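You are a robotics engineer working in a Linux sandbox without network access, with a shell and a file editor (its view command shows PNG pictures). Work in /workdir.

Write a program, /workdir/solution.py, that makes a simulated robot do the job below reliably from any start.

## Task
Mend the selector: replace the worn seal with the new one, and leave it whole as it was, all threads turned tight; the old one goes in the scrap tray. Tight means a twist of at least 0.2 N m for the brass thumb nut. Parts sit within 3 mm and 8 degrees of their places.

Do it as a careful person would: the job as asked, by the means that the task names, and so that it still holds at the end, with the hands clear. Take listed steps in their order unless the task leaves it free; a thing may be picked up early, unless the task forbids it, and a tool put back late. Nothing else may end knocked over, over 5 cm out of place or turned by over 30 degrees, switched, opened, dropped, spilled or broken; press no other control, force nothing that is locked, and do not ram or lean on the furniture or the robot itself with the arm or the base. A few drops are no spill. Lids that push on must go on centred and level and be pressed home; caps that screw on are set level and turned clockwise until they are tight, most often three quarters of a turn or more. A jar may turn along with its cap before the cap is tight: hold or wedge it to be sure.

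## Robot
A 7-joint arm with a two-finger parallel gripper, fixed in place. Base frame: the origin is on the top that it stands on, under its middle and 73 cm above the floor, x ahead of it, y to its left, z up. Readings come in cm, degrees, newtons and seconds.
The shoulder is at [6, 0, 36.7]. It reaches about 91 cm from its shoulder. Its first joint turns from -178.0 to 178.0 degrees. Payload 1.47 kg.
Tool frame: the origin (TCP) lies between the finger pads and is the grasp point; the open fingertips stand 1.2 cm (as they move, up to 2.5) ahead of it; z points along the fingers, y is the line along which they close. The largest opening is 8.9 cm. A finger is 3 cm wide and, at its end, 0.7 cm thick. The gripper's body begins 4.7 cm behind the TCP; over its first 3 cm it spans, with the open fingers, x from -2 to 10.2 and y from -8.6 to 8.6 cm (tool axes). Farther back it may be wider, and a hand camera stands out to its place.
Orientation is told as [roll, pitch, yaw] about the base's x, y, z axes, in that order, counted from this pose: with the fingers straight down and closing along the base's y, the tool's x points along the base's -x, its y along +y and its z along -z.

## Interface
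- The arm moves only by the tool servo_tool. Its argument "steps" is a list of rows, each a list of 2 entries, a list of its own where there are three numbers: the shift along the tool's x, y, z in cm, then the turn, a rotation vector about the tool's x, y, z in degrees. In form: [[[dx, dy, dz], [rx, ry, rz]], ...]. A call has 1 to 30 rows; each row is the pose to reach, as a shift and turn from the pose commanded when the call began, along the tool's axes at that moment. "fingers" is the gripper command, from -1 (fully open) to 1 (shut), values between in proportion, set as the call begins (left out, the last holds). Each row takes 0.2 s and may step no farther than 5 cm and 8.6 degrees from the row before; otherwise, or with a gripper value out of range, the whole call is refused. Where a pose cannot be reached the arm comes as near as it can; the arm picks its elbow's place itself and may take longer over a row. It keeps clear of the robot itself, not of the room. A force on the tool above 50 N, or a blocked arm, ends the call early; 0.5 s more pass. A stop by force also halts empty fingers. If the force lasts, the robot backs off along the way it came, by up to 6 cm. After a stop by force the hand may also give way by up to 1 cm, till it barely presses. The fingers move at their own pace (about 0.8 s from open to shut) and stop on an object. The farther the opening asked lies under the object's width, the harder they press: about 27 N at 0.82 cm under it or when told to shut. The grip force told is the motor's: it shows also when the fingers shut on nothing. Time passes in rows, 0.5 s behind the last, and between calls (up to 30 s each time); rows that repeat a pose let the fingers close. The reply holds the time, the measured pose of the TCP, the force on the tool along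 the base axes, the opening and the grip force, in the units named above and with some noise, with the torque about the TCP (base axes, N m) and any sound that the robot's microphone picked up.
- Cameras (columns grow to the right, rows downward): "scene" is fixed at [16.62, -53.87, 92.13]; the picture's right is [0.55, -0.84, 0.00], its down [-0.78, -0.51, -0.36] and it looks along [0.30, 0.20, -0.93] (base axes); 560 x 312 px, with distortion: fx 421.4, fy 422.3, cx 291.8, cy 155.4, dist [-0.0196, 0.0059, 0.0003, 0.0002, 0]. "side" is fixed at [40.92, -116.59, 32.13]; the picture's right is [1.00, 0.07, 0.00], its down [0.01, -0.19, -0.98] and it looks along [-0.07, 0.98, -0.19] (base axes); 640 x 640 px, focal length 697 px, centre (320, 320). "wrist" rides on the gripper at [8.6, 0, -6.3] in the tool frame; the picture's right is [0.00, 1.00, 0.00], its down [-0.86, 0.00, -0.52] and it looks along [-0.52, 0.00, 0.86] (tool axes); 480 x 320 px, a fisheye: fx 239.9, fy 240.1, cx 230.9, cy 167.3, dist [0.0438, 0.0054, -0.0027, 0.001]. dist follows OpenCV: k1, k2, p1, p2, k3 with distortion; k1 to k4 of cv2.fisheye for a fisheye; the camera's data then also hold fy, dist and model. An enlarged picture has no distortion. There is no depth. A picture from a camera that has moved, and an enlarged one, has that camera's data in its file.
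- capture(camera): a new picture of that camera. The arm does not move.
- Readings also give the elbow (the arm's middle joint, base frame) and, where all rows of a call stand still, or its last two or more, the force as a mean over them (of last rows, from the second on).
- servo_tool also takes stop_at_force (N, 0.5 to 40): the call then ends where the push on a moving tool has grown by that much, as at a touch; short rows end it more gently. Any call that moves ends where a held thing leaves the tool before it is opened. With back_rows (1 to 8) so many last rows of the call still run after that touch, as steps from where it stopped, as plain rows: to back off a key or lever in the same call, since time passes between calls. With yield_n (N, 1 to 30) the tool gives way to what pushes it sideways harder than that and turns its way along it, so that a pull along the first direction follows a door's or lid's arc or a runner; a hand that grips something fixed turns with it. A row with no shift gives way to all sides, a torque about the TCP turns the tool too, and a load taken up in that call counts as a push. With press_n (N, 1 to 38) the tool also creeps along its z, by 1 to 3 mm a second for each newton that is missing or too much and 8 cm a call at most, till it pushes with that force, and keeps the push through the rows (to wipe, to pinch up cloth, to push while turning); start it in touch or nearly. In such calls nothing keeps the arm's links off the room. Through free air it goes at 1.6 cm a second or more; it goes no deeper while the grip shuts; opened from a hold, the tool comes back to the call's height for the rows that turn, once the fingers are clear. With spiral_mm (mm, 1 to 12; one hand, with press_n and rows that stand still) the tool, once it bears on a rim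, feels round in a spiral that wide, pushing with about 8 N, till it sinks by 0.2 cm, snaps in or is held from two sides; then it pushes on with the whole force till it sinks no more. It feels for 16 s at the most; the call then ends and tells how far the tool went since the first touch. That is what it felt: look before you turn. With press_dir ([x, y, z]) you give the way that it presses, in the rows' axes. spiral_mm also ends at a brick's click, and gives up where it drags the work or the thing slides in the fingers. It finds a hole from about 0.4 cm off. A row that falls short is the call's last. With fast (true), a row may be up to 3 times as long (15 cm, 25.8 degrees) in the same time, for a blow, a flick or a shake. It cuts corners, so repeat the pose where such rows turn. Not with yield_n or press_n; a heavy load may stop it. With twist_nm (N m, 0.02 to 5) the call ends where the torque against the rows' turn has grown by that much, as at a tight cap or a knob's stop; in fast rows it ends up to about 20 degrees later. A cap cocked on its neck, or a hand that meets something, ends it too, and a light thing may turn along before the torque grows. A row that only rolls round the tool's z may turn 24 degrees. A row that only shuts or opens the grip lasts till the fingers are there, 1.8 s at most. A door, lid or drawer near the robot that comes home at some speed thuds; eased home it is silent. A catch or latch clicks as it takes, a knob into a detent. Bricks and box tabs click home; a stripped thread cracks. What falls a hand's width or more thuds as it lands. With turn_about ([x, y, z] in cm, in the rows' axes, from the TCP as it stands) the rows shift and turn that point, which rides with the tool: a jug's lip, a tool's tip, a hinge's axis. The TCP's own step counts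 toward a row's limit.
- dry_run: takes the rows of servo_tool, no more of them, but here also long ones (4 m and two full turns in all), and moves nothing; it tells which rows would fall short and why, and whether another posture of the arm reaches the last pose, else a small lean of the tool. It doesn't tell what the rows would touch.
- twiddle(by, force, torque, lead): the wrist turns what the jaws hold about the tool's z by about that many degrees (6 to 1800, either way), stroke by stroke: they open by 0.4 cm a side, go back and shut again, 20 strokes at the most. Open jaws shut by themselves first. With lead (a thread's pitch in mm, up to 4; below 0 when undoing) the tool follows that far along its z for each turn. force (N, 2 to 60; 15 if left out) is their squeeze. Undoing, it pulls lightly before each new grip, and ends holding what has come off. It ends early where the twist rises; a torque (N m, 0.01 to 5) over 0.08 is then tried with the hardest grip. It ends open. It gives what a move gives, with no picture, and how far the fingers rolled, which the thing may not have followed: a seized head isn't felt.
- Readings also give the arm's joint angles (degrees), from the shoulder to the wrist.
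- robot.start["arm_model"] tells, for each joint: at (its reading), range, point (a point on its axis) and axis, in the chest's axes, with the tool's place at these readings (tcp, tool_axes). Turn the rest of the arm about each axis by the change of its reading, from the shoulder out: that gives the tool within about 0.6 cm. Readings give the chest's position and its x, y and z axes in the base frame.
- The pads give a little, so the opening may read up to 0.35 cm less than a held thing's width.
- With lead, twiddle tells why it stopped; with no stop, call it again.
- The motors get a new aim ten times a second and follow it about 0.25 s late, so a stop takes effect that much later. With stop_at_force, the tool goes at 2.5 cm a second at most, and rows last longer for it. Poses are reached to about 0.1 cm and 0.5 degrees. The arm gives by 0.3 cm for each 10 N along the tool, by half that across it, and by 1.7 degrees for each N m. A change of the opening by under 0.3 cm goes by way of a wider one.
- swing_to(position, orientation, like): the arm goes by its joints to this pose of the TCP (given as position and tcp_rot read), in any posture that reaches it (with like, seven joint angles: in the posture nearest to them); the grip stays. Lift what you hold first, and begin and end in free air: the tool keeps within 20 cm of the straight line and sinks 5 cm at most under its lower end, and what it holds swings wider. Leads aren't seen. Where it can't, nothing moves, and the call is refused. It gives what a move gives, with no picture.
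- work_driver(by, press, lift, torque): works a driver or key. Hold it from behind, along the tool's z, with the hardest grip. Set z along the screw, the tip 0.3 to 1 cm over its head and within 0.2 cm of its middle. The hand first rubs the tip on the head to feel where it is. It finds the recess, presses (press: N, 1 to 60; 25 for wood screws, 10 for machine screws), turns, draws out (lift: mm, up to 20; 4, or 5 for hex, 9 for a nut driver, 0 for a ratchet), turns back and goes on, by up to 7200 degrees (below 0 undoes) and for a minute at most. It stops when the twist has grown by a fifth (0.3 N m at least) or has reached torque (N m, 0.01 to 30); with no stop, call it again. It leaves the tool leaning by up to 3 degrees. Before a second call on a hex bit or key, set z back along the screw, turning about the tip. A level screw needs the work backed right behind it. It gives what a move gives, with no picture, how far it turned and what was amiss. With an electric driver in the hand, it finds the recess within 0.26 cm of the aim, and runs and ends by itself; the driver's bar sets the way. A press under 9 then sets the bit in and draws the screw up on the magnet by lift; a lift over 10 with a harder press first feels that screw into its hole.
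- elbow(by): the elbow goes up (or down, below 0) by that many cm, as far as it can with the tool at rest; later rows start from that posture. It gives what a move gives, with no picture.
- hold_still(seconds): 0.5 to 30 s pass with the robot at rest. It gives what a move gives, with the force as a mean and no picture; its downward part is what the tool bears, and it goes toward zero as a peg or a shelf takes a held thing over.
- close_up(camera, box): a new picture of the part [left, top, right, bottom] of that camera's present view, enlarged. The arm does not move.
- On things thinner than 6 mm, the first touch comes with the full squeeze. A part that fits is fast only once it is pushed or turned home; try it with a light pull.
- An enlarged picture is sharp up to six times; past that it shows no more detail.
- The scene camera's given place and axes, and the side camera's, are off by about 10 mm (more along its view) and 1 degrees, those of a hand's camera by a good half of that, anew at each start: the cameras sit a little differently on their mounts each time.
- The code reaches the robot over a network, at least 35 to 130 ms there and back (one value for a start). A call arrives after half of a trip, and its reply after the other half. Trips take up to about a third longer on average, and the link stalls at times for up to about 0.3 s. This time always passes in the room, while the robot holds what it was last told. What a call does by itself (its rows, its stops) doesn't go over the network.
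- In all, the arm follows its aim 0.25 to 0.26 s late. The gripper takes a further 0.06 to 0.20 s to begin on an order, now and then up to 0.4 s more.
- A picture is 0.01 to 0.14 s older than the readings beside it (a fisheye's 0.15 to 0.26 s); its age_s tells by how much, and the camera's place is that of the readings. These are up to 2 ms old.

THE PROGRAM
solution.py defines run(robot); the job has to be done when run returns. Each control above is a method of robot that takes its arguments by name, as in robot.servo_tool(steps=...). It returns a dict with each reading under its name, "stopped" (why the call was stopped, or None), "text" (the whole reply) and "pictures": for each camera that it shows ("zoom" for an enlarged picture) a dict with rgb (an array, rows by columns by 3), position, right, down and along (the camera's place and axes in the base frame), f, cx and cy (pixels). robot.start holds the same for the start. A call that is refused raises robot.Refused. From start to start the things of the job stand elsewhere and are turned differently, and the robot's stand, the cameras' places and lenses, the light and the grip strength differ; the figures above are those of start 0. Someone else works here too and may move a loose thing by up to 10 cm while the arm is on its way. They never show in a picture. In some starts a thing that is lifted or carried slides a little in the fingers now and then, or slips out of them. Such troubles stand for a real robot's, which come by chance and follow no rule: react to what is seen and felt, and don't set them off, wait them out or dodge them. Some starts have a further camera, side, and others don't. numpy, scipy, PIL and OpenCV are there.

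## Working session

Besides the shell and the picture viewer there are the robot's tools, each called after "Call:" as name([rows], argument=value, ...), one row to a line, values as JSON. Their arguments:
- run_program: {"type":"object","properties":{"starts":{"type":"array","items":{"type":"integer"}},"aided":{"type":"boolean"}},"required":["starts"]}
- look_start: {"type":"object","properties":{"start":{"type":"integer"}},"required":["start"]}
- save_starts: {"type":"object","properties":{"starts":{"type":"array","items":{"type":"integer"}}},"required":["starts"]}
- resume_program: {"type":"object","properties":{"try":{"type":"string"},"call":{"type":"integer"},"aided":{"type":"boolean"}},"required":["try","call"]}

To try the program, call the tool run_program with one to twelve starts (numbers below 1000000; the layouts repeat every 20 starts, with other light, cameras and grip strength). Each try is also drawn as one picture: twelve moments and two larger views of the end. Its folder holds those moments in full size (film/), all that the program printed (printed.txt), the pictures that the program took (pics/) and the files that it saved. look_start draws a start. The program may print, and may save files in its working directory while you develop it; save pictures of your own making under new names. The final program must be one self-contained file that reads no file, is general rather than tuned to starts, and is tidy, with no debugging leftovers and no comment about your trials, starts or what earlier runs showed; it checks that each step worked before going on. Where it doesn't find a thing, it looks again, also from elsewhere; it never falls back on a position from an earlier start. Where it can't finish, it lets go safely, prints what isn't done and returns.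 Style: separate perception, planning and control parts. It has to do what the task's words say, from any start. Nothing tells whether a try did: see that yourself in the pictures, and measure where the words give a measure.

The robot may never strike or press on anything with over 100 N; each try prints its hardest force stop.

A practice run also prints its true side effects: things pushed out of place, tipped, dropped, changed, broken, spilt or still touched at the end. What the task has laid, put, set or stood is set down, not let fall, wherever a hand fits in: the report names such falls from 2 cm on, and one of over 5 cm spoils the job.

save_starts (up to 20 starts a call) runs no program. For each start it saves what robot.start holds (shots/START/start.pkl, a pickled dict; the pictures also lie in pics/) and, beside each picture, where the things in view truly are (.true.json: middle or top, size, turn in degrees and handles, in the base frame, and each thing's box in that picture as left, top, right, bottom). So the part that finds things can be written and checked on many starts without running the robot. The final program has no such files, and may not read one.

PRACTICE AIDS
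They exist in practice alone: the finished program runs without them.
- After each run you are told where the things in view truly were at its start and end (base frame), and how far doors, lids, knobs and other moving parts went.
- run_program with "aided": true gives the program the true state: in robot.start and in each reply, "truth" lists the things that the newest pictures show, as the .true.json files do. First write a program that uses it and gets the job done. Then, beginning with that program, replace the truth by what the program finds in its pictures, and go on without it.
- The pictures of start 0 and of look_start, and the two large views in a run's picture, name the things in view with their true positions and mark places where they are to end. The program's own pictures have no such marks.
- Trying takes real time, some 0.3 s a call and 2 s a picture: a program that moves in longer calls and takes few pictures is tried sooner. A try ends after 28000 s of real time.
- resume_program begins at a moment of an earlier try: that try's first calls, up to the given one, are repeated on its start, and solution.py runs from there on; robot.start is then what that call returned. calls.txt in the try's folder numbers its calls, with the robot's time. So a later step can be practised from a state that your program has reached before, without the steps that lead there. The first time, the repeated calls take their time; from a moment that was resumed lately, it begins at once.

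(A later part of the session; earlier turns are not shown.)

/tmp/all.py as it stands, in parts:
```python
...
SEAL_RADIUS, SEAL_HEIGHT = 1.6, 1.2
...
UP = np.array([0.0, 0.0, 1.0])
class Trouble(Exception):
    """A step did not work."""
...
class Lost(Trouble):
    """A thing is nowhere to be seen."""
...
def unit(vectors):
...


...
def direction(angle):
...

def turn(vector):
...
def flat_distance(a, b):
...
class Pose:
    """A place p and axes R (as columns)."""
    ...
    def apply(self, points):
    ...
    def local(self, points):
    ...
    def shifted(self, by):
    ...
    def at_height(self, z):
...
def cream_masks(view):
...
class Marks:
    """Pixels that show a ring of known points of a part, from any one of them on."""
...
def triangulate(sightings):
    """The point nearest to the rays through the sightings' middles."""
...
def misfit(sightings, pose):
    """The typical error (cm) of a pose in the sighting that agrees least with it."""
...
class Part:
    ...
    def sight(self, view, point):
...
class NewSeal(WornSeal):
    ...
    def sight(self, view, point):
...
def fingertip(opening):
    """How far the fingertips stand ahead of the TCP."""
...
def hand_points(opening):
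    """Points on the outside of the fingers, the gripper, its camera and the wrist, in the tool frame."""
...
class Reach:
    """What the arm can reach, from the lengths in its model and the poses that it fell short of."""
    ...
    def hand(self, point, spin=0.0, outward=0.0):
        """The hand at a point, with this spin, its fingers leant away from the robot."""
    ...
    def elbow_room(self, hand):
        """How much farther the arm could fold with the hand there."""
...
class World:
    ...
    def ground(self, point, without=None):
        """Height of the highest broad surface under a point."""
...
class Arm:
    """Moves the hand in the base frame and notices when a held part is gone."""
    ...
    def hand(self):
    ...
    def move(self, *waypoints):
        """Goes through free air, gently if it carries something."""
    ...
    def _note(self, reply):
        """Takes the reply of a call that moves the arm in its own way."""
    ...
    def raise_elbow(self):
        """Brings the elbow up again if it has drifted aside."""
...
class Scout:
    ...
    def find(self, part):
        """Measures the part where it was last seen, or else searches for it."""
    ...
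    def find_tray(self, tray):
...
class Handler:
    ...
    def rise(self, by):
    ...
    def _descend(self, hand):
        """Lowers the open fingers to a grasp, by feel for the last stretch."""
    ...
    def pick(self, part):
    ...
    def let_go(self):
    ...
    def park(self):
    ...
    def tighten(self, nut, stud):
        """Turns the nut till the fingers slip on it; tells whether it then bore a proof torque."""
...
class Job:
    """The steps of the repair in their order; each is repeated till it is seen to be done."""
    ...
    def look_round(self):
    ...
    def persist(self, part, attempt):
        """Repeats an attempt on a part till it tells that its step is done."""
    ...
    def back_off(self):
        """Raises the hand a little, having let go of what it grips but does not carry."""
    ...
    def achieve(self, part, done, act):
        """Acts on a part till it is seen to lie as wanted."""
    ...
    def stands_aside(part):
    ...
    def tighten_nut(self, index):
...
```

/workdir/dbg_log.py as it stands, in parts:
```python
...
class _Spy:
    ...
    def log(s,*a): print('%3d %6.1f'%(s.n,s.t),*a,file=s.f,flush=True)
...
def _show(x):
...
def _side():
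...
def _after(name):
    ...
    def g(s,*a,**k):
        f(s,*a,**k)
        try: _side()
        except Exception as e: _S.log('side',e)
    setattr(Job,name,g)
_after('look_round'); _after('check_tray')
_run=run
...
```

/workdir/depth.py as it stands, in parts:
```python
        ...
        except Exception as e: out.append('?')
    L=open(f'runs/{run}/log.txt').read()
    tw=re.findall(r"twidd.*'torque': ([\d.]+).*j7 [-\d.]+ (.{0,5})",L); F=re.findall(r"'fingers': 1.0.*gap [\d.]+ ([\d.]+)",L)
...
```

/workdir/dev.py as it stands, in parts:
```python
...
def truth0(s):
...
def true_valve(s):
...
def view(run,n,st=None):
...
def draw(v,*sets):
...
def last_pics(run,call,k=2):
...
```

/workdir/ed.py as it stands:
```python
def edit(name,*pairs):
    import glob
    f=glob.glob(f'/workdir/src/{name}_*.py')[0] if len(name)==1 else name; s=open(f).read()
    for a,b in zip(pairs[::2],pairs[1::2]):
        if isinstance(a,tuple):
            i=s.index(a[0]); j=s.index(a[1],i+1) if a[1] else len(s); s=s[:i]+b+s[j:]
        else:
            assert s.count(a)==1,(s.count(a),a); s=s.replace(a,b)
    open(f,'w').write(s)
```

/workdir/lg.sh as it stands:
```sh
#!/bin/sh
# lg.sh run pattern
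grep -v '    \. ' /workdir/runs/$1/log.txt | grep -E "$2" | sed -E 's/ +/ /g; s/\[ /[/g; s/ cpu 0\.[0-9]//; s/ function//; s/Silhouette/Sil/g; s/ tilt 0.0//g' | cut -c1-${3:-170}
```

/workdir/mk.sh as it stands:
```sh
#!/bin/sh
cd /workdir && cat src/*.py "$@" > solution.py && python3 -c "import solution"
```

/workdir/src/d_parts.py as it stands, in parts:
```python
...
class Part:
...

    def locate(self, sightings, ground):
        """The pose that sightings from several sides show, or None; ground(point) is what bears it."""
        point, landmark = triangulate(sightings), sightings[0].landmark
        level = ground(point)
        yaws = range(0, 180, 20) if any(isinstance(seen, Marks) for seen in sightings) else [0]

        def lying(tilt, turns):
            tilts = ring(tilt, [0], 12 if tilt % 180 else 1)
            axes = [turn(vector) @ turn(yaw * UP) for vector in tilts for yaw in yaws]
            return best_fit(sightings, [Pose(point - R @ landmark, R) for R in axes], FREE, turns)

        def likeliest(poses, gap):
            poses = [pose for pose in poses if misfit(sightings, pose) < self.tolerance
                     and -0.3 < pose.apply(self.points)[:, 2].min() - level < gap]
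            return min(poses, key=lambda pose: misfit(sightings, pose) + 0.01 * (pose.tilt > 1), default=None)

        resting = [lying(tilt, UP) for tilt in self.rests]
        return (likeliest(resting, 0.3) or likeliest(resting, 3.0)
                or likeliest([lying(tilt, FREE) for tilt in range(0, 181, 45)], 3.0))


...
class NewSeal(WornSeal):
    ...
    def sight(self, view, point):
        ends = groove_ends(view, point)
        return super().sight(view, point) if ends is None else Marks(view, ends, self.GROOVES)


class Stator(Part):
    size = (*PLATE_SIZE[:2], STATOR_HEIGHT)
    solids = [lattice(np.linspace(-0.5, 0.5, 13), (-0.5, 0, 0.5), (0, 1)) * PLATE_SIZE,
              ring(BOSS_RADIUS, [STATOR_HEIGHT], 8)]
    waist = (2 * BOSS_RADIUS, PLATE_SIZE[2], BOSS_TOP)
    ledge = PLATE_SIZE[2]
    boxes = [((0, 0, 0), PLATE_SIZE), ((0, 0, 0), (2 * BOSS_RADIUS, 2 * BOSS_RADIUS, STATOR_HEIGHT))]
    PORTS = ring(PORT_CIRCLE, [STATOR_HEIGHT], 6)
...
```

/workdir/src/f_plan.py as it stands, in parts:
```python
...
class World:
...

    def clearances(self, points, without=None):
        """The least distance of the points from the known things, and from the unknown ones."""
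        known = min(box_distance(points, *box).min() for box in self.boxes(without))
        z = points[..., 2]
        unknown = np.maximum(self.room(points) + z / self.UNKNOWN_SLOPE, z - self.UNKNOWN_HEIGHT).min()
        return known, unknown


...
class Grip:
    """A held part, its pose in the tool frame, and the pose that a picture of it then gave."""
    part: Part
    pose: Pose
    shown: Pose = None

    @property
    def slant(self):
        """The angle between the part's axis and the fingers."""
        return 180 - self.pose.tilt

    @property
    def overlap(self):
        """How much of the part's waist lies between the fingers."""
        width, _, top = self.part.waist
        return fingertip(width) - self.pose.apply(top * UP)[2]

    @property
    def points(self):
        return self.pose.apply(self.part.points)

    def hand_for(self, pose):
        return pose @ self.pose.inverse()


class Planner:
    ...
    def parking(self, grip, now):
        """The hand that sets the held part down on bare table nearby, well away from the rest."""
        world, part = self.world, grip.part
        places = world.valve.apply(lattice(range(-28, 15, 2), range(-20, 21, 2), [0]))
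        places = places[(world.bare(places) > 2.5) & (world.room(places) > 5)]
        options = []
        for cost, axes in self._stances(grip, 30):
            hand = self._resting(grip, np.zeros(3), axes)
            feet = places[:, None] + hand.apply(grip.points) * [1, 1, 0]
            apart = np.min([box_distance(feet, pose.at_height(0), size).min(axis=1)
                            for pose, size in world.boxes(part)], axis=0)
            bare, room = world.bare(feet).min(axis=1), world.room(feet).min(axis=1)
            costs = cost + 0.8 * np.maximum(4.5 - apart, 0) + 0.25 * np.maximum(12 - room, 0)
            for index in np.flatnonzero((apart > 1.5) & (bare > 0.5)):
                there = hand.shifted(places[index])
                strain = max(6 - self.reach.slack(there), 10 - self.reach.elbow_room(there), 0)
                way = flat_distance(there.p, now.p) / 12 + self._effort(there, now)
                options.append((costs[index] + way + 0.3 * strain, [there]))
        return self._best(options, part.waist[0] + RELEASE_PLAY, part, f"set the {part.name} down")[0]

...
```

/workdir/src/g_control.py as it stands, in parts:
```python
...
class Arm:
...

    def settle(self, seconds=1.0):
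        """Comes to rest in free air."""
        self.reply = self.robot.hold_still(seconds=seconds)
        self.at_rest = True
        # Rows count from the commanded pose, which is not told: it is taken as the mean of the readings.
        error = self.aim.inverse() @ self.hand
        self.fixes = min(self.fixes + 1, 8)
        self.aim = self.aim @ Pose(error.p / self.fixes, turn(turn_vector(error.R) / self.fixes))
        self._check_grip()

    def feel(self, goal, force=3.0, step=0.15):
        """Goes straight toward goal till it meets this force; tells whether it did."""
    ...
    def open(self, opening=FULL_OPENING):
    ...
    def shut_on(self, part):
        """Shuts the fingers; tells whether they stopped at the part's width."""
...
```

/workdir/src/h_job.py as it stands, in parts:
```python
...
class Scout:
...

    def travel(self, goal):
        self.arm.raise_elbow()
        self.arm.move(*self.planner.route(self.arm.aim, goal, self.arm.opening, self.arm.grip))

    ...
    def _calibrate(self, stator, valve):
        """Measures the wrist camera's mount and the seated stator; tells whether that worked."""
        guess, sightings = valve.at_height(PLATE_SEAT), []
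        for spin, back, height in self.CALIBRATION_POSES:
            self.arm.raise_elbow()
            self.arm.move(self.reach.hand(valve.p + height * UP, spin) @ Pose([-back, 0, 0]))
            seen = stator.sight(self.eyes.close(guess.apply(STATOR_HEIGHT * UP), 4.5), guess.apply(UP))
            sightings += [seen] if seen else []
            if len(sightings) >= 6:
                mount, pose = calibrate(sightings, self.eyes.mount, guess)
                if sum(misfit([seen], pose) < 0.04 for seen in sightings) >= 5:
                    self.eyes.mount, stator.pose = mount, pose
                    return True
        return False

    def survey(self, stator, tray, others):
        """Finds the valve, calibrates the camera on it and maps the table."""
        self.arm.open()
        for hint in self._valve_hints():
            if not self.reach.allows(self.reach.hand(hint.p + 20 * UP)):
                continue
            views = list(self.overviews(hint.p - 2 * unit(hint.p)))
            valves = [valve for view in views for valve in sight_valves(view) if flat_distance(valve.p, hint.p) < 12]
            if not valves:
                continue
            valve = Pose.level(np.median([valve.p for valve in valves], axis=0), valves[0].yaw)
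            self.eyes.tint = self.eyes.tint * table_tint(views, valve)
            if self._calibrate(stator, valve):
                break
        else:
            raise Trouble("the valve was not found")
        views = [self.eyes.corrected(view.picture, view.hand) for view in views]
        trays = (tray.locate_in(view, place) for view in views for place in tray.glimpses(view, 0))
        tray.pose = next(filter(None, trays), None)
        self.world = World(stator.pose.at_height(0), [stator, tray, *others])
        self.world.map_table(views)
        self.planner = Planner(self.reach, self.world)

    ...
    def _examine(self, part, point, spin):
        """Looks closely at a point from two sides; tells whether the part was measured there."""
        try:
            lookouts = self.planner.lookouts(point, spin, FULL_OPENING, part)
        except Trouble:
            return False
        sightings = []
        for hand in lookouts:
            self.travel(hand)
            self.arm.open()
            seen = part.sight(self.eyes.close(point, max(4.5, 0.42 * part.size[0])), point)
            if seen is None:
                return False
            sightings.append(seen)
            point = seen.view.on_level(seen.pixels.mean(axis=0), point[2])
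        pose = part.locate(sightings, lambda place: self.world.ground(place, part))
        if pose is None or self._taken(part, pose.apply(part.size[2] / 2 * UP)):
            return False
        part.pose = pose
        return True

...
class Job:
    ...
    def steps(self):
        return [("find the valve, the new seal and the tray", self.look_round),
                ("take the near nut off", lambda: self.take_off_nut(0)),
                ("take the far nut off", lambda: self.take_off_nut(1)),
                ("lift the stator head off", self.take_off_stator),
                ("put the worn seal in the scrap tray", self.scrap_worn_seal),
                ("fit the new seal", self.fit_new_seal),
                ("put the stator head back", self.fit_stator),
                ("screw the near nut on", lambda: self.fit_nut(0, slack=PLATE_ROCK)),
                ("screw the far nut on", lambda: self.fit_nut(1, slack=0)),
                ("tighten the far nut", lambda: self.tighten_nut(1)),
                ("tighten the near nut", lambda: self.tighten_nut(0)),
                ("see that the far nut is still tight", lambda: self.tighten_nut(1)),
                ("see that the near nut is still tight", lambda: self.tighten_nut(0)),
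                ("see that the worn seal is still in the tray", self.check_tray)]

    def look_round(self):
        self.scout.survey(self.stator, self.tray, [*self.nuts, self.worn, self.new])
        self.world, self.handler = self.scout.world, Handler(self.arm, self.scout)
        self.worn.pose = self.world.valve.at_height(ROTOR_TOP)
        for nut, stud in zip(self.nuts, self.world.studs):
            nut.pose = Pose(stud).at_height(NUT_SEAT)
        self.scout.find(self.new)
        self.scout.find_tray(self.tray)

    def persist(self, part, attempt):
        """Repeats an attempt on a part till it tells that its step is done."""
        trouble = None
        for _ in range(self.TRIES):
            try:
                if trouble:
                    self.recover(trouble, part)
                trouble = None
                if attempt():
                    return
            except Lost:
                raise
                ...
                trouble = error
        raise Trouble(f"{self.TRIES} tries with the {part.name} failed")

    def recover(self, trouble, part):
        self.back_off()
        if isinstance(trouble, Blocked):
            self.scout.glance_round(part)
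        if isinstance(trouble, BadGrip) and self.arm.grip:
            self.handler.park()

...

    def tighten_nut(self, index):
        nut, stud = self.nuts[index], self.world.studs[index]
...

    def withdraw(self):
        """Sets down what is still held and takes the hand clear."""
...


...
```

```bash
cd /workdir; for f in runs/0[234]*/log.txt; do grep -A1 -E 'locate \[\[(Silhouette|Marks Sil)' $f | grep -B1 'new seal' | grep -v '^--' | sed "s|^|$f |; s|runs/||; s|/log.txt||" | grep locate| cut -c1-150; done; grep -l slipped runs/*/printed.txt | while read f; do echo $f $(grep -o 'the [a-z ]* slipped' $f); done
```

```text
034_start11 310  472.4 locate [[Silhouette Marks] function] -> P([ 1.232 -7.133 -0.03 ] yaw 43.8 tilt 0.0) 0.01 cpu 0.1
034_start12  42   70.3 locate [[Marks Silhouette] function] -> None None cpu 0.7
034_start12  59  101.0 locate [[Silhouette Marks] function] -> None None cpu 0.7
034_start12  65  109.5 locate [[Silhouette Marks] function] -> None None cpu 0.7
034_start6  48   71.1 locate [[Silhouette Marks] function] -> None None cpu 0.6
034_start6  54   79.1 locate [[Marks Silhouette] function] -> None None cpu 0.5
034_start6  60   87.6 locate [[Silhouette Silhouette] function] -> None None cpu 0.5
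034_start6  66   96.4 locate [[Silhouette Silhouette] function] -> None None cpu 0.4
034_start6  72  106.1 locate [[Silhouette Silhouette] function] -> None None cpu 0.4
039_start28 331  524.5 locate [[Silhouette Marks] function] -> P([-1.039 -6.418 -0.023] yaw 179.5 tilt 0.0) 0.059 cpu 0.1
runs/014_start4/printed.txt the stator head slipped the stator head slipped
runs/018_start4/printed.txt the near nut slipped the near nut slipped the near nut slipped
runs/019_start2/printed.txt the stator head slipped
runs/019_start4/printed.txt the stator head slipped
runs/034_start11/printed.txt the stator head slipped
runs/039_start11/printed.txt the stator head slipped
runs/039_start17/printed.txt the near nut slipped the stator head slipped the stator head slipped the near nut slipped
runs/039_start25/printed.txt the near nut slipped
runs/039_start28/printed.txt the new seal slipped
runs/040_start13/printed.txt the stator head slipped
runs/040_start18/printed.txt the far nut slipped
```

```bash
cd /workdir && cat > /tmp/e.py <<'E'
import sys; sys.path.insert(0,'/workdir')
from ed import edit
edit('c',
'''    def locate(self, sightings, ground):
        """The pose that sightings from several sides show, or None; ground(point) is what bears it."""
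        point, landmark = triangulate(sightings), sightings[0].landmark
        level = ground(point)
''','''    def locate(self, sightings, gap_under):
        """The pose that sightings from several sides show, or None; gap_under(pose) is how it would float."""
        point, landmark = triangulate(sightings), sightings[0].landmark
''',
'''            poses = [pose for pose in poses if misfit(sightings, pose) < self.tolerance
                     and -0.3 < pose.apply(self.points)[:, 2].min() - level < gap]
''','''            poses = [pose for pose in poses
                     if misfit(sightings, pose) < self.tolerance and -0.3 < gap_under(pose) < gap]
''',
'''        return super().sight(view, point) if ends is None else Marks(view, ends, self.GROOVES)
''','''        return super().sight(view, point) if ends is None else Marks(view, ends, self.GROOVES)

    def locate(self, sightings, gap_under):
        """A face that shows no grooves is the underside."""
        pose = super().locate(sightings, gap_under)
        if pose is None or any(isinstance(seen, Marks) for seen in sightings):
            return pose
        facing = sum(pose.axis @ unit(seen.view.camera.p - pose.p) for seen in sightings)
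        return pose if facing < 0 else pose @ Pose(SEAL_HEIGHT * UP, turn([180, 0, 0]))
''',
'''    def locate(self, sightings, ground):
        """The ports repeat every 60 degrees; the plate's long edges tell which way it lies."""
        pose = super().locate(sightings, ground)
''','''    def locate(self, sightings, gap_under):
        """The ports repeat every 60 degrees; the plate's long edges tell which way it lies."""
        pose = super().locate(sightings, gap_under)
''')
edit('f',
'''    def clearances(self''','''    def gap_under(self, part, pose):
        """How far over what bears it a part would be in this pose; a stud bears a nut at any height."""
        if pose.tilt < 1 and any(flat_distance(pose.p, stud) < 0.3 for stud in self.studs):
            return 0.0
        return pose.apply(part.points)[:, 2].min() - self.ground(pose.apply(part.size[2] / 2 * UP), part)

    def clearances(self''',
'10 - self.reach.elbow_room(there), 0)','16 - self.reach.elbow_room(there), 0)')
edit('g',
'''    def settle(self''','''    @property
    def wound_up(self):
        """Whether the shoulder has turned so far round that its first joint may come to its end."""
        return abs(self.reply["joint angles"][2]) > 85

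    def unwind(self):
        """Swings the arm back to its usual posture, high up and where the upper arm stands upright."""
        bearing, joints = self.reach.bearing(self.aim.p), self.reply["joint angles"]
        self.move(self.aim.at_height(max(self.aim.p[2], 15.0)),
                  self.reach.hand(self.reach.shoulder + 44 * direction(bearing)))
        self._note(self.robot.swing_to(position=self.reply["position"], orientation=self.reply["tcp_rot"],
                                       like=[bearing, 0, 0, 120, 0, 60, 0]))

    def settle(self''',
'''        bearing, joints = self.reach.bearing(self.aim.p), self.reply["joint angles"]
''','''        bearing = self.reach.bearing(self.aim.p)
''')
edit('h',
'''    def travel(self, goal):
        self.arm.raise_elbow()
''','''    def _mend_posture(self):
        if self.arm.wound_up and not self.arm.grip:
            self.arm.unwind()
        self.arm.raise_elbow()

    def travel(self, goal):
        self._mend_posture()
''',
'''        arm.raise_elbow()
        for spin in''','''        self._mend_posture()
        for spin in''',
'''            self.arm.raise_elbow()
            self.arm.move(self.reach.hand(valve.p''','''            self._mend_posture()
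            self.arm.move(self.reach.hand(valve.p''',
'lambda place: self.world.ground(place, part))','lambda trial: self.world.gap_under(part, trial))',
'''                ("tighten the far nut", lambda: self.tighten_nut(1)),
                ("tighten the near nut", lambda: self.tighten_nut(0)),
                ("see that the far nut is still tight", lambda: self.tighten_nut(1)),
                ("see that the near nut is still tight", lambda: self.tighten_nut(0)),
''','''                ("tighten both nuts", self.tighten_nuts),
''',
('    def tighten_nut(self','    def withdraw'),'''    def tighten_nuts(self):
        """Tightens the nuts by turns, so that the plate stays level, till each has twice proved tight."""
        proofs = [0, 0]

        def attempt():
            for index in (1, 0):
                if proofs[index] < 2:
                    proofs[index] += self.handler.tighten(self.nuts[index], self.world.studs[index])
            return min(proofs) == 2

        self.persist(None, attempt)

''',
'''        raise Trouble(f"{self.TRIES} tries with the {part.name} failed")''','''        raise Trouble(f"{self.TRIES} tries failed")''',
'''        self.back_off()
        if isinstance(trouble, Blocked):''','''        self.back_off()
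        if self.arm.wound_up:
            self.arm.unwind()
        if isinstance(trouble, Blocked):''',
'''        return [("find the valve, the new seal and the tray", self.look_round),
''','''        return [("find the valve", lambda: self.persist(None, self.find_valve)),
                ("find the new seal and the tray", lambda: self.persist(None, self.find_loose_things)),
''',
'    def look_round(self):','    def find_valve(self):',
'''        self.scout.find(self.new)
        self.scout.find_tray(self.tray)

''','''        return True

    def find_loose_things(self):
        self.scout.find(self.new)
        self.scout.find_tray(self.tray)
        return True

''',
'raise Trouble("the valve was not found")','raise Lost("the valve was not found")')
edit('/workdir/dbg_log.py',"_after('look_round')","_after('find_valve')","        f(s,*a,**k)\n        try: _side()\n        except Exception as e: _S.log('side',e)\n","        r=f(s,*a,**k)\n        try: _side()\n        except Exception as e: _S.log('side',e)\n        return r\n")
E
python3 /tmp/e.py; cat > dbg_t.py <<'E'

def run(robot):
    reach=Reach(robot.start); arm=Arm(robot,reach)
    def show(t): print(t,arm.reply['time'],arm.reply['position'],arm.reply['tcp_rot'],np.round(arm.reply['joint angles']),arm.reply['stopped'])
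    for p,like in (([45,-28,32],[-165,-20,130,110,0,60,0]),([38,-5,32],[100,-10,-100,130,0,60,0])):
        arm.move(reach.hand(np.array(p,float))); show('at')
        arm._note(robot.swing_to(position=arm.reply['position'],orientation=arm.reply['tcp_rot'],like=like)); show('wound')
        arm.move(reach.hand(np.array(p,float),100).at_height(14)); show('low')
        arm.unwind(); show('unwound'); print(arm.reply['text'][:300])
        arm.settle(); show('settled')
E
./mk.sh dbg_t.py
```

```text
Traceback (most recent call last):
  File "/tmp/e.py", line 3, in <module>
    edit('c',
    ~~~~^^^^^
  File "/workdir/ed.py", line 8, in edit
    assert s.count(a)==1,(s.count(a),a); s=s.replace(a,b)
           ^^^^^^^^^^^^^
AssertionError: (0, '    def locate(self, sightings, ground):\n        """The pose that sightings from several sides show, or None; ground(point) is what bears it."""\n        point, landmark = triangulate(sightings), sightings[0].landmark\n        level = ground(point)\n')
```

Call:
run_program(starts=[13], aided=true)

```text
start 13: the program crashed; ended at 11 s after 3 calls; force stops 0; side effects: none; picture: runs/041_start13/film.png
truly, at the start (base frame, cm): new seal middle [42.5, -39.5, 0.6], turned 74.0 degrees; stator head middle [44.9, -28.6, 8.0], turned -45.0 degrees; brass thumb nut middle [40.8, -24.5, 8.1], turned -45.0 degrees; brass thumb nut middle [49.0, -32.7, 8.1], turned -45.0 degrees; scrap tray top [53.8, -42.4, 0.4], turned 40.0 degrees
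truly, at the end (base frame, cm): new seal middle [42.5, -39.5, 0.6], turned 74.0 degrees; stator head middle [44.9, -28.6, 8.0], turned -45.0 degrees; brass thumb nut middle [40.8, -24.5, 8.1], turned -45.0 degrees; brass thumb nut middle [49.0, -32.7, 8.1], turned -45.0 degrees; scrap tray top [53.8, -42.4, 0.4], turned 40.0 degrees; scrap tray middle [53.8, -42.4, 1.4], turned 40.0 degrees; leaflet middle [71.0, -10.9, 13.3], turned -25.0 degrees
at 4.8 [44.91, -28.0, 31.96] [0.2, -0.1, 144.2] [-46.   2.  11. 115.  -1.  62.   1.] None
wound 7.7 [44.94, -28.02, 31.99] [0.3, 0.1, 144.2] [-156.   -5.  118.  116.    4.   62.   -3.] None
low 11.3 [44.96, -27.81, 13.95] [-0.4, 0.2, -115.8] [-163.  -33.  126.  124.   40.   43. -128.] None
Traceback (most recent call last):
  File "solution.py", line 1737, in run
    arm.unwind(); show('unwound'); print(arm.reply['text'][:300])
    ^^^^^^^^^^
AttributeError: 'Arm' object has no attribute 'unwind'
```

```bash
cd /workdir && sed -i "s/^edit('c',/edit('d',/" /tmp/e.py && python3 /tmp/e.py && ./mk.sh dbg_t.py && echo ok
```

```text
ok
```

Call:
run_program(starts=[13], aided=true)

```text
start 13: the program ran to its end; ended at 37 s after 12 calls; force stops 0; side effects: none; picture: runs/042_start13/film.png
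truly, at the start (base frame, cm): new seal middle [42.5, -39.5, 0.6], turned 74.0 degrees; stator head middle [44.9, -28.6, 8.0], turned -45.0 degrees; brass thumb nut middle [40.8, -24.5, 8.1], turned -45.0 degrees; brass thumb nut middle [49.0, -32.7, 8.1], turned -45.0 degrees; scrap tray top [53.8, -42.4, 0.4], turned 40.0 degrees
truly, at the end (base frame, cm): new seal middle [42.5, -39.5, 0.6], turned 74.0 degrees; stator head middle [44.9, -28.6, 8.0], turned -45.0 degrees; brass thumb nut middle [40.8, -24.5, 8.1], turned -45.0 degrees; brass thumb nut middle [49.0, -32.7, 8.1], turned -45.0 degrees; scrap tray top [53.8, -42.4, 0.4], turned 40.0 degrees; leaflet middle [71.0, -10.9, 13.3], turned -25.0 degrees
at 4.9 [44.91, -28.02, 31.94] [0.1, 0.1, 144.5] [-46.   2.  11. 116.  -1.  62.   0.] None
wound 7.8 [44.87, -28.04, 31.94] [0.0, 0.1, 144.4] [-155.   -5.  117.  116.    5.   62.   -4.] None
low 11.4 [45.0, -27.91, 13.96] [0.1, 0.2, -115.7] [-163.  -32.  126.  124.   40.   43. -128.] None
unwound 18.3 [41.92, -25.86, 36.76] [0.0, 0.0, 144.7] [-35.  -6.  -0. 117.  -0.  69.  -0.] None
time: 18.3
position: [41.92, -25.86, 36.76]
tcp_rot: [0.0, 0.0, 144.7]
wrist_force: [0.0, -0.3, 0.9]
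moment: [0.0, -0.02, -0.01]
finger_gap: 8.88
gripper_force: 0.0
joint angles: [-35.4, -6.5, -0.3, 117.4, -0.1, 69.1, -0.3]
elbow: [7.76, -0.95, 66.25]
chest position: [0.01, 0.0, 36.7]
chest axes: [[
settled 19.9 [41.92, -25.85, 36.79] [0.0, 0.1, 144.7] [-36.  -7.  -0. 117.   0.  69.  -0.] None
at 22.5 [37.94, -4.8, 32.01] [-0.1, 0.0, 170.8] [-20. -29.  10. 145.   6.  64.  -4.] None
wound 24.9 [37.92, -4.8, 32.01] [0.0, 0.1, 170.8] [ 57. -52. -52. 142. -40.  79.  37.] None
low 28.5 [37.97, -5.0, 14.08] [0.0, 0.3, -88.6] [ 73. -66. -88. 152. -76.  69. -49.] None
unwound 35.3 [49.52, -6.93, 36.62] [-0.1, 0.1, 171.5] [ -8.  -7.  -1. 118.   0.  69.  -1.] None
time: 35.3
position: [49.52, -6.93, 36.62]
tcp_rot: [-0.1, 0.1, 171.5]
wrist_force: [0.7, -0.2, -0.6]
moment: [0.0, 0.02, 0.01]
finger_gap: 8.88
gripper_force: 0.1
joint angles: [-8.5, -6.9, -0.6, 118.1, 0.0, 68.7, -0.6]
elbow: [7.53, -0.3, 66.33]
chest position: [0.01, 0.0, 36.7]
chest axes: [[1.0,
settled 36.9 [49.49, -6.91, 36.63] [-0.1, 0.2, 171.5] [ -8.  -7.  -1. 118.   0.  69.  -0.] None
```

```bash
cd /workdir && sed -i 's/self.reach.shoulder + 44 \* direction/self.reach.shoulder + 48 * direction/' src/g_control.py && cat > dbg_flip.py <<'E'

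def _sabotage(job,part):
    arm,reach,H=job.arm,job.scout.reach,job.handler
    for k in range(4):
        job.scout.find(part)
        if part.pose.tilt>150: return
        if part.pose.tilt>10: print('lies at',round(part.pose.tilt)); job.achieve(part,lambda:job.stands_aside(part),lambda:(H.pick(part),H.park()))
        w,lo,hi=part.waist; m=part.pose.apply((lo+hi)/2*UP)
        h=reach.hand(m,0,-45); side=np.sign(-h.R[2,0]); room=m[2]-.25; d=min(.55,room/1.414); a=max(1.5-(room-d*.707)/.707,0)
        h=h@Pose([-side*a,0,d-fingertip(w)])
        print('lowest',h.apply(hand_points(w+1.3))[:,2].min())
        arm.open(w+1.3); job.scout.travel(h.shifted(3.5*UP)); H._descend(h); print('shut',arm.shut_on(part)); H.rise(12)
        arm.move(reach.hand(m,0,20).at_height(16),reach.hand(m,0,85).at_height(14)); arm.settle(); arm.open(w+1.3); arm.settle()
        arm.move(reach.hand(m,0,0).at_height(20))
def _steps(job):
    def seal():
        H=job.handler; P=job.scout.planner; arm=job.arm
        H.pick(job.new); g=job.world.valve.apply([2,16*np.sign(job.world.valve.local(job.new.pose.p)[1]),0]); h=arm.aim.shifted((g-arm.aim.p)*[1,1,0]); job.scout.travel(h); arm.feel(h.at_height(2)); H.let_go()
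        _sabotage(job,job.new); print('seal now',_show(job.new.pose),'call',_S.n)
        job.achieve(job.new,lambda:job.stands_aside(job.new),lambda:(H.pick(job.new),H.park())); print('seal end',_show(job.new.pose),'call',_S.n)
    return _st(job)[:2]+[('seal',seal)]
_st=Job.steps; Job.steps=_steps
E
./mk.sh dbg_log.py dbg_flip.py; python3 - <<'E'
import sys; sys.path.insert(0,'/workdir')
from dev import *
for s in range(20):
    v=true_valve(s); T=truth0(s); print(s,v.p[:2].round(),round(v.yaw),'r',round(np.hypot(v.p[0]-6,v.p[1])),'seal',v.local(T['new seal']['centre'])[:2].round() if 'new seal' in T else '', 'tray',v.local(T['scrap tray'].get('top') or T['scrap tray']['centre'])[:2].round())
E
```

```text
0 [ 45. -36.] -45 r 53 seal [-20.  -4.] tray [16. -4.]
1 [67.  6.] 0 r 61 seal [-26.   1.] tray [20.  2.]
2 [ 41. -32.] -45 r 48 seal [-12.  10.] tray [15.  8.]
3 [ 48. -39.] -45 r 58 seal [ -7. -15.] tray [19. -9.]
4 [ 45. -36.] -45 r 53 seal [-3.  7.] tray [16. -1.]
5 [ 52. -36.] -45 r 58 seal [-14.   1.] tray [23. -3.]
6 [ 41. -25.] -45 r 43 seal [-14.  -9.] tray [20.  4.]
7 [ 52. -36.] -45 r 58 seal [-23. -12.] tray [24. -6.]
8 [ 12. -42.] -90 r 42 seal [ 0. -7.] tray [19. -9.]
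9 [ 41. -32.] -45 r 48 seal [  7. -16.] tray [24.  4.]
10 [ 45. -29.] -45 r 48 seal [ 2. -7.] tray [21. 11.]
11 [36. 52.] 45 r 60 seal [  4. -13.] tray [20. -1.]
12 [ 34. -25.] -45 r 38 seal [-12. -13.] tray [17. -2.]
13 [ 45. -29.] -45 r 48 seal [ 6. -9.] tray [16. -3.]
14 [ 45. -29.] -45 r 48 seal [-11.  -5.] tray [16. -3.]
15 [ 52. -36.] -45 r 58 seal [-3. 15.] tray [17.  5.]
16 [ 45. -29.] -45 r 48 seal [ 2. -6.] tray [21. -3.]
17 [ 45. -36.] -45 r 53 seal [-19.   6.] tray [18.  1.]
18 [ 41. -32.] -45 r 48 seal [-10.   7.] tray [7. 9.]
19 [ 48. -32.] -45 r 53 seal [-16.  -4.] tray [ 1. 10.]
```

```bash
cd /workdir && sed -i '/H.pick(job.new); g=job/d' dbg_flip.py && ./mk.sh dbg_log.py dbg_flip.py
```

```text
(no output)
```

Call:
run_program(starts=[9,15], aided=true)

```text
start 9: the program ran to its end; ended at 110 s after 68 calls; force stops 0; side effects: none; picture: runs/043_start9/film.png
truly, at the start (base frame, cm): new seal middle [35.2, -48.0, 0.6], turned 88.0 degrees; stator head middle [41.4, -32.2, 8.0], turned -45.0 degrees; brass thumb nut middle [37.3, -28.1, 8.1], turned -45.0 degrees; brass thumb nut middle [45.5, -36.3, 8.1], turned -45.0 degrees; worn seal middle [41.4, -32.2, 5.9], turned -45.0 degrees; scrap tray top [61.1, -46.9, 0.4], turned -47.0 degrees; leaflet middle [63.7, -18.0, 13.3], turned -29.0 degrees; filter cartridge middle [23.7, 22.3, 3.5], turned -45.0 degrees; filter cartridge middle [26.5, 25.1, 3.5], turned -45.0 degrees; reagent tube middle [20.9, 19.4, 3.2], turned -45.0 degrees; reagent tube middle [18.0, 16.6, 3.2], turned -45.0 degrees; pipette tip middle [15.2, 13.8, 3.0], turned -45.0 degrees
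truly, at the end (base frame, cm): new seal middle [35.2, -48.0, 0.6], turned 88.0 degrees; stator head middle [41.4, -32.2, 8.0], turned -45.0 degrees; brass thumb nut middle [37.3, -28.1, 8.1], turned -45.0 degrees; brass thumb nut middle [45.5, -36.3, 8.1], turned -45.0 degrees; worn seal middle [41.4, -32.2, 5.9], turned -45.0 degrees; scrap tray top [61.1, -46.9, 0.4], turned -47.0 degrees; scrap tray middle [61.1, -46.9, 1.4], turned -47.0 degrees; leaflet middle [63.7, -18.0, 13.3], turned -29.0 degrees
lowest -1.1501285848916947
Stopped: a move fell short (out of reach). Not done: seal.

start 15: the program ran to its end; ended at 99 s after 66 calls; force stops 0; side effects: none; picture: runs/043_start15/film.png
truly, at the start (base frame, cm): new seal middle [60.6, -22.8, 0.6], turned 1.0 degrees; stator head middle [52.0, -35.7, 8.0], turned -45.0 degrees; brass thumb nut middle [47.9, -31.6, 8.1], turned -45.0 degrees; brass thumb nut middle [56.1, -39.8, 8.1], turned -45.0 degrees; scrap tray top [67.2, -43.9, 0.4], turned -141.0 degrees; leaflet middle [74.2, -12.4, 13.3], turned -44.0 degrees; pipette tip middle [25.8, 10.3, 3.0], turned -45.0 degrees; pipette tip middle [23.0, 7.4, 3.0], turned -45.0 degrees; reagent tube middle [28.6, 13.1, 3.2], turned -45.0 degrees; reagent tube middle [31.5, 15.9, 3.2], turned -45.0 degrees; filter cartridge middle [34.3, 18.7, 3.5], turned -45.0 degrees; filter cartridge middle [37.1, 21.6, 3.5], turned -45.0 degrees
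truly, at the end (base frame, cm): new seal middle [60.6, -22.8, 0.6], turned 1.0 degrees; stator head middle [52.0, -35.7, 8.0], turned -45.0 degrees; brass thumb nut middle [47.9, -31.6, 8.1], turned -45.0 degrees; brass thumb nut middle [56.1, -39.8, 8.1], turned -45.0 degrees; worn seal middle [52.0, -35.7, 5.9], turned -45.0 degrees; scrap tray top [67.2, -43.9, 0.4], turned -141.0 degrees; leaflet middle [74.2, -12.4, 13.3], turned -44.0 degrees; scrap tray middle [67.2, -43.9, 1.4], turned -141.0 degrees
lowest -1.1501363528428046
Stopped: a move fell short (out of reach). Not done: seal.
```

```bash
cd /workdir && sed -i 's/h=reach.hand(m,0,-45)/h=reach.hand(m,0,45)/; s/arm.move(reach.hand(m,0,20).at_height(16),reach.hand(m,0,85).at_height(14))/arm.move(reach.hand(m,165,45).at_height(18),reach.hand(m,165,95).at_height(14))/' dbg_flip.py && ./mk.sh dbg_log.py dbg_flip.py
```

```text
(no output)
```

Call:
run_program(starts=[9,15], aided=true)

```text
start 9: the program ran to its end; ended at 501 s after 321 calls; force stops 0; side effects: none; picture: runs/044_start9/film.png
truly, at the start (base frame, cm): new seal middle [35.2, -48.0, 0.6], turned 88.0 degrees; stator head middle [41.4, -32.2, 8.0], turned -45.0 degrees; brass thumb nut middle [37.3, -28.1, 8.1], turned -45.0 degrees; brass thumb nut middle [45.5, -36.3, 8.1], turned -45.0 degrees; worn seal middle [41.4, -32.2, 5.9], turned -45.0 degrees; scrap tray top [61.1, -46.9, 0.4], turned -47.0 degrees; leaflet middle [63.7, -18.0, 13.3], turned -29.0 degrees; filter cartridge middle [23.7, 22.3, 3.5], turned -45.0 degrees; filter cartridge middle [26.5, 25.1, 3.5], turned -45.0 degrees; reagent tube middle [20.9, 19.4, 3.2], turned -45.0 degrees; reagent tube middle [18.0, 16.6, 3.2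], turned -45.0 degrees; pipette tip middle [15.2, 13.8, 3.0], turned -45.0 degrees
truly, at the end (base frame, cm): new seal middle [30.1, -34.6, 1.6], turned -165.0 degrees; stator head middle [41.4, -32.2, 8.0], turned -45.0 degrees; brass thumb nut middle [37.3, -28.1, 8.1], turned -45.0 degrees; brass thumb nut middle [45.5, -36.3, 8.1], turned -45.0 degrees; worn seal middle [41.4, -32.2, 5.9], turned -45.0 degrees; scrap tray top [61.1, -46.9, 0.4], turned -47.0 degrees; scrap tray middle [61.1, -46.9, 1.4], turned -47.0 degrees; leaflet middle [63.7, -18.0, 13.3], turned -29.0 degrees
lowest 0.35601479908472866
shut True
lowest 0.3560144158781058
shut True
seal now P([ -2.799 -16.072   1.237] yaw 45.9 tilt 180.0) call 108
Trouble: the new seal is not where it was seen.
Trouble: the new seal is not where it was seen.
Trouble: the new seal is not where it was seen.
Stopped: 10 tries failed. Not done: seal.

start 15: the program ran to its end; ended at 475 s after 288 calls; force stops 0; side effects: none; picture: runs/044_start15/film.png
truly, at the start (base frame, cm): new seal middle [60.6, -22.8, 0.6], turned 1.0 degrees; stator head middle [52.0, -35.7, 8.0], turned -45.0 degrees; brass thumb nut middle [47.9, -31.6, 8.1], turned -45.0 degrees; brass thumb nut middle [56.1, -39.8, 8.1], turned -45.0 degrees; scrap tray top [67.2, -43.9, 0.4], turned -141.0 degrees; leaflet middle [74.2, -12.4, 13.3], turned -44.0 degrees; pipette tip middle [25.8, 10.3, 3.0], turned -45.0 degrees; pipette tip middle [23.0, 7.4, 3.0], turned -45.0 degrees; reagent tube middle [28.6, 13.1, 3.2], turned -45.0 degrees; reagent tube middle [31.5, 15.9, 3.2], turned -45.0 degrees; filter cartridge middle [34.3, 18.7, 3.5], turned -45.0 degrees; filter cartridge middle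 [37.1, 21.6, 3.5], turned -45.0 degrees
truly, at the end (base frame, cm): new seal middle [62.0, -31.8, 0.6], turned 138.0 degrees; stator head middle [52.0, -35.7, 8.0], turned -45.0 degrees; brass thumb nut middle [47.9, -31.6, 8.1], turned -45.0 degrees; brass thumb nut middle [56.1, -39.8, 8.1], turned -45.0 degrees; scrap tray top [67.3, -44.0, 0.4], turned -142.0 degrees; scrap tray middle [67.3, -44.0, 1.4], turned -142.0 degrees; leaflet middle [74.2, -12.4, 13.3], turned -44.0 degrees
lowest 0.35599917834689254
shut True
lowest 0.3560154942010887
shut True
lies at 90
Trouble: the new seal is not where it was seen.
Trouble: the new seal is not where it was seen.
Trouble: the new seal is not where it was seen.
Trouble: the new seal is not where it was seen.
Trouble: the new seal is not where it was seen.
lowest 0.35601483272498413
Stopped: the hand met something. Not done: seal.
```

```bash
cd /workdir && ./lg.sh 044_start9 'locate|confirm|fit d|grasp|parking|check_grip|_touch' 330 | awk '$1>=108' | sed -E 's/grasp \[.*\] ->/grasp/; s/parking \[.*\] ->/parking/; s/ shown.*//' | head -64 | cut -c1-130
```

```text
108 185.6 locate [[Sil Sil]] -> P([-2.799 -16.072 0.037] yaw 45.9) 0.018
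114 194.4 locate [[Sil Sil]] -> P([-2.775 -16.078 0.009] yaw 45.2) 0.015
114 194.4 grasp P([-3.553 -15.242 2.933] yaw -47.1 tilt 125.0) spin -31
118 200.1 fit d [-0.014 -0.01 -0.017] rot [2.487 0.003 -1.741] mis 0.005 chg 0.011
118 200.1 confirm [new seal:P([-2.783 -16.055 1.207] yaw 48.2 tilt 180.0)] -> True
123 206.5 fit d [-0.454 1.489 -0.418] rot [14.111 0.017 -9.881] mis 1.307 chg 0.994
123 206.5 confirm [new seal:P([-2.783 -16.055 1.207] yaw 48.2 tilt 180.0)] -> False
125 208.2 check_grip [] -> False pose [-0.836 0.001 1.932] sl 125.0 yaw -93.1
126 210.5 parking P([-4.126 -11.083 3.177] yaw -30.0 tilt 155.0) spin -19 cpu 4.1
130 223.3 check_grip [] -> True pose [-0.836 0.001 1.932] sl 125.0 yaw -93.1
131 226.1 _touch_down [P([-4.163 -11.122 3.158] yaw -30.0 tilt 155.0)] -> 0.052
140 237.2 locate [[Sil Sil]] -> P([-5.175 -10.552 1.462] yaw 59.5 tilt 90.0) 0.013
140 237.2 grasp P([-5.986 -10.073 3.402] yaw -30.5 tilt 170.0) spin -20
144 242.2 fit d [0.164 2.729 0.269] rot [-3.217 -0. 18.431] mis 3.506 chg 1.318
144 242.2 confirm [new seal:P([-5.175 -10.552 1.462] yaw 59.5 tilt 90.0)] -> False
152 252.8 locate [[Sil Sil]] -> P([-5.139 -10.578 1.577] yaw 60.6 tilt 90.0) 0.021
152 252.8 grasp P([-5.96 -10.116 3.517] yaw -29.4 tilt 170.0) spin -19
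156 257.7 fit d [-0.026 0.01 -0.02 ] rot [-0.348 -0.007 1.933] mis 0.018 chg 0.017
156 257.7 confirm [new seal:P([-5.169 -10.573 1.592] yaw 58.7 tilt 90.0)] -> True
161 263.6 fit d [-0.786 1.087 -0.735] rot [-1.721 -0.033 9.566] mis 2.218 chg 0.955
161 263.6 confirm [new seal:P([-5.169 -10.573 1.592] yaw 58.7 tilt 90.0)] -> False
163 265.2 check_grip [] -> False pose [0.569 0.021 2.011] sl 79.8 yaw -88.0
164 267.7 parking P([-5.982 -10.01 3.585] yaw -30.0 tilt 180.0) spin -19 cpu 2.7
167 275.0 check_grip [] -> True pose [0.569 0.021 2.011] sl 79.8 yaw -88.0
168 277.9 _touch_down [P([-5.978 -10.011 3.586] yaw -30.0 tilt 180.0)] -> -0.006
177 289.0 locate [[Sil Sil]] -> P([-5.833 -10.002 1.487] yaw 59.5 tilt 90.0) 0.017
177 289.0 grasp P([-6.645 -9.524 3.427] yaw -30.5 tilt 170.0) spin -20
181 293.8 fit d [0.006 -0.028 0.004] rot [0.143 -0. -0.837] mis 0.010 chg 0.009
181 293.8 confirm [new seal:P([-5.813 -9.982 1.484] yaw 60.3 tilt 90.0)] -> True
186 300.2 fit d [0.588 0.363 0.613] rot [-1.149 0.011 6.519] mis 2.437 chg 0.561
186 300.2 confirm [new seal:P([-5.813 -9.982 1.484] yaw 60.3 tilt 90.0)] -> False
188 301.9 check_grip [] -> False pose [0.487 -0.009 2.143] sl 80.0 yaw -90.8
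189 304.3 parking P([-5.91 -10.052 3.719] yaw -30.0 tilt 180.0) spin -19 cpu 2.7
192 311.6 check_grip [] -> True pose [0.487 -0.009 2.143] sl 80.0 yaw -90.8
193 314.5 _touch_down [P([-5.922 -10.051 3.706] yaw -30.0 tilt 180.0)] -> -0.096
202 325.6 locate [[Sil Sil]] -> P([-5.975 -10.129 1.546] yaw 59.6 tilt 90.0) 0.019
202 325.6 grasp P([-6.788 -9.652 3.486] yaw -30.4 tilt 170.0) spin -20
206 330.4 fit d [-0.354 3.421 0.059] rot [-8.335 0. 47.272] mis 3.763 chg 1.424
206 330.4 confirm [new seal:P([-5.975 -10.129 1.546] yaw 59.6 tilt 90.0)] -> False
214 341.2 locate [[Sil Sil]] -> P([-6.003 -10.112 1.496] yaw 59.4 tilt 90.0) 0.015
214 341.2 grasp P([-6.813 -9.632 3.436] yaw -30.6 tilt 170.0) spin -20
218 346.0 fit d [0.224 2.26 0.277] rot [0.232 0.002 -1.345] mis 3.459 chg 1.287
218 346.0 confirm [new seal:P([-6.003 -10.112 1.496] yaw 59.4 tilt 90.0)] -> False
226 356.8 locate [[Sil Sil]] -> P([-5.977 -10.132 1.521] yaw 59.6 tilt 90.0) 0.026
226 356.8 grasp P([-6.789 -9.656 3.461] yaw -30.4 tilt 170.0) spin -20
230 361.7 fit d [-0.028 0.004 -0.021] rot [-0.057 0.001 0.324] mis 0.013 chg 0.016
230 361.7 confirm [new seal:P([-6.005 -10.12 1.537] yaw 59.3 tilt 90.0)] -> True
235 367.6 fit d [-0.853 1.308 -0.762] rot [-2.68 0.027 15.356] mis 2.267 chg 1.028
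235 367.6 confirm [new seal:P([-6.005 -10.12 1.537] yaw 59.3 tilt 90.0)] -> False
237 369.3 check_grip [] -> True pose [0.7 0.003 1.972] sl 80.1 yaw -89.8
238 371.8 parking P([-6.095 -9.945 3.549] yaw -30.0 tilt 180.0) spin -20 cpu 2.9
241 379.2 check_grip [] -> False pose [0.7 0.003 1.972] sl 80.1 yaw -89.8
242 382.2 _touch_down [P([-6.085 -9.955 3.555] yaw -30.0 tilt 180.0)] -> -0.075
251 393.3 locate [[Sil Sil]] -> P([-5.846 -10.169 1.611] yaw 59.4 tilt 90.0) 0.028
251 393.3 grasp P([-6.657 -9.689 3.551] yaw -30.6 tilt 170.0) spin -20
255 398.0 fit d [0.003 -0.023 0.002] rot [0.31 0. -1.742] mis 0.018 chg 0.008
255 398.0 confirm [new seal:P([-5.831 -10.151 1.609] yaw 61.2 tilt 90.0)] -> True
260 404.4 fit d [-0.848 1.175 -0.786] rot [-2.316 -0. 13.003] mis 2.258 chg 1.002
260 404.4 confirm [new seal:P([-5.831 -10.151 1.609] yaw 61.2 tilt 90.0)] -> False
262 406.1 check_grip [] -> False pose [0.602 -0.02 2.058] sl 79.9 yaw -91.8
263 408.5 parking P([-6.01 -9.994 3.633] yaw -30.0 tilt 180.0) spin -20 cpu 2.8
266 415.9 check_grip [] -> True pose [0.602 -0.02 2.058] sl 79.9 yaw -91.8
267 418.6 _touch_down [P([-6.008 -9.981 3.629] yaw -30.0 tilt 180.0)] -> 0.001
276 429.7 locate [[Sil Sil]] -> P([-5.859 -10.056 1.514] yaw 60.7 tilt 90.0) 0.013
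```

```bash
cd /workdir && cat mont.py | head -20; cat > /tmp/v.py <<'E'
import sys; sys.path.insert(0,'/workdir')
from dev import *
ims=[]
for run,calls in (('044_start9',(123,140,144,156,161,206)),):
  for c in calls:
    v=view(run,last_pics(run,c,1)[0]); m=cream_masks(v)[0]; im=draw(v); im2=im.copy(); im2[m]=(255,0,255); ims.append(np.vstack([cv2.resize(x,(256,256)) for x in (im,im2)]))
cv2.imwrite('/tmp/m1.png',np.hstack(ims))
E
python3 /tmp/v.py; ./lg.sh 044_start15 'locate|confirm|grasp|parking|_touch' 330 | awk '$1>=100' | sed -E 's/grasp \[.*\] ->/grasp/; s/parking \[.*\] ->/parking/; s/confirm \[.*\] ->/confirm/; s/ shown.*//' | head -64 | cut -c1-130
```

```text
import sys,glob,cv2,numpy as np
def montage(files,out,cols=3,size=(640,480),label=True):
    ims=[]
    for f in files:
        im=cv2.imread(f) if isinstance(f,str) else f
        s=min(size[0]/im.shape[1],size[1]/im.shape[0])
        im=cv2.resize(im,None,fx=s,fy=s,interpolation=cv2.INTER_CUBIC if s>1 else cv2.INTER_AREA)
        c=np.zeros((size[1],size[0],3),np.uint8); c[:im.shape[0],:im.shape[1]]=im[:size[1],:size[0]]
        if isinstance(f,str) and label: cv2.putText(c,'/'.join(f.split('/')[-3:]).replace('pics/',''),(4,14),0,.45,(0,255,255),1)
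        ims.append(c)
    while len(ims)%cols: ims.append(np.zeros_like(ims[0]))
    cv2.imwrite(out,np.vstack([np.hstack(ims[i:i+cols]) for i in range(0,len(ims),cols)]))
if __name__=='__main__':
    montage(sys.argv[5:],sys.argv[1],int(sys.argv[2]),(int(sys.argv[3]),int(sys.argv[4])))
106 173.2 locate [[Sil Sil]] -> None None
130 215.0 locate [[Sil Sil]] -> None None
136 226.6 locate [[Sil Sil]] -> P([10.852 10.605 1.518] yaw 66.2 tilt 90.0) 0.017
142 234.2 locate [[Sil Marks]] -> P([9.776 11.071 1.494] yaw -113.9 tilt 89.7) 0.047
142 234.2 grasp P([10.326 10.832 3.017] yaw -23.6 tilt 180.0) spin -38
146 239.6 confirm True
151 245.8 confirm True
154 249.9 parking P([6. 10.056 3.13 ] yaw 90.0 tilt 180.0) spin 75 cpu 3.3
157 260.4 parking P([6. 10.084 3.439] yaw 90.0 tilt 180.0) spin 75 cpu 3.5
161 270.9 _touch_down [P([5.992 10.088 3.442] yaw 90.0 tilt 180.0)] -> -0.102
170 282.9 locate [[Sil Sil]] -> P([6.078 10.755 1.713] yaw -0.7 tilt 90.0) 0.029
170 282.9 grasp P([6.068 9.813 3.653] yaw 89.3 tilt 170.0) spin 74
174 288.8 confirm False
182 300.5 locate [[Sil Sil]] -> P([6.018 10.703 1.544] yaw -0.3 tilt 90.0) 0.019
182 300.5 grasp P([6.014 9.761 3.484] yaw 89.7 tilt 170.0) spin 75
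186 306.1 confirm False
194 317.6 locate [[Sil Sil]] -> P([6.043 10.729 1.639] yaw 0.2 tilt 90.0) 0.018
194 317.6 grasp P([6.046 9.787 3.579] yaw 90.2 tilt 170.0) spin 75
198 323.5 confirm False
206 335.1 locate [[Sil Sil]] -> P([6.068 10.715 1.553] yaw -0.4 tilt 90.0) 0.022
206 335.1 grasp P([6.061 9.773 3.493] yaw 89.6 tilt 170.0) spin 75
210 340.9 confirm False
218 352.4 locate [[Sil Sil]] -> P([6.038 10.745 1.634] yaw 0.1 tilt 90.0) 0.018
218 352.4 grasp P([6.039 9.802 3.574] yaw 90.1 tilt 170.0) spin 75
222 358.2 confirm False
230 369.9 locate [[Sil Marks]] -> P([6.009 9.552 1.576] yaw 177.5 tilt 88.9) 0.023
230 369.9 grasp P([6.032 10.825 3.439] yaw -91.0 tilt 160.0) spin -107
234 378.7 confirm True
239 384.7 confirm False
242 388.8 parking P([6.022 10. 3.621] yaw 0.0 tilt 180.0) spin -15 cpu 3.0
246 401.7 _touch_down [P([6.024 10.005 3.615] yaw -0.0 tilt 180.0)] -> -0.005
255 412.7 locate [[Sil Sil]] -> P([5.912 10.099 1.541] yaw 89.9 tilt 90.0) 0.01
255 412.7 grasp P([3.834 10.102 2.865] yaw -0.1 tilt 125.0) spin -16
259 419.0 confirm True
264 425.0 confirm True
267 429.0 parking P([3.255 10.45 2.88 ] yaw 150.1 tilt 160.1) spin 134 cpu 2.1
272 443.9 _touch_down [P([3.244 10.455 2.881] yaw 150.1 tilt 160.1)] -> -0.011
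281 458.0 locate [[Marks Marks]] -> P([4.293 9.847 -0.011] yaw -177.5) 0.011
```

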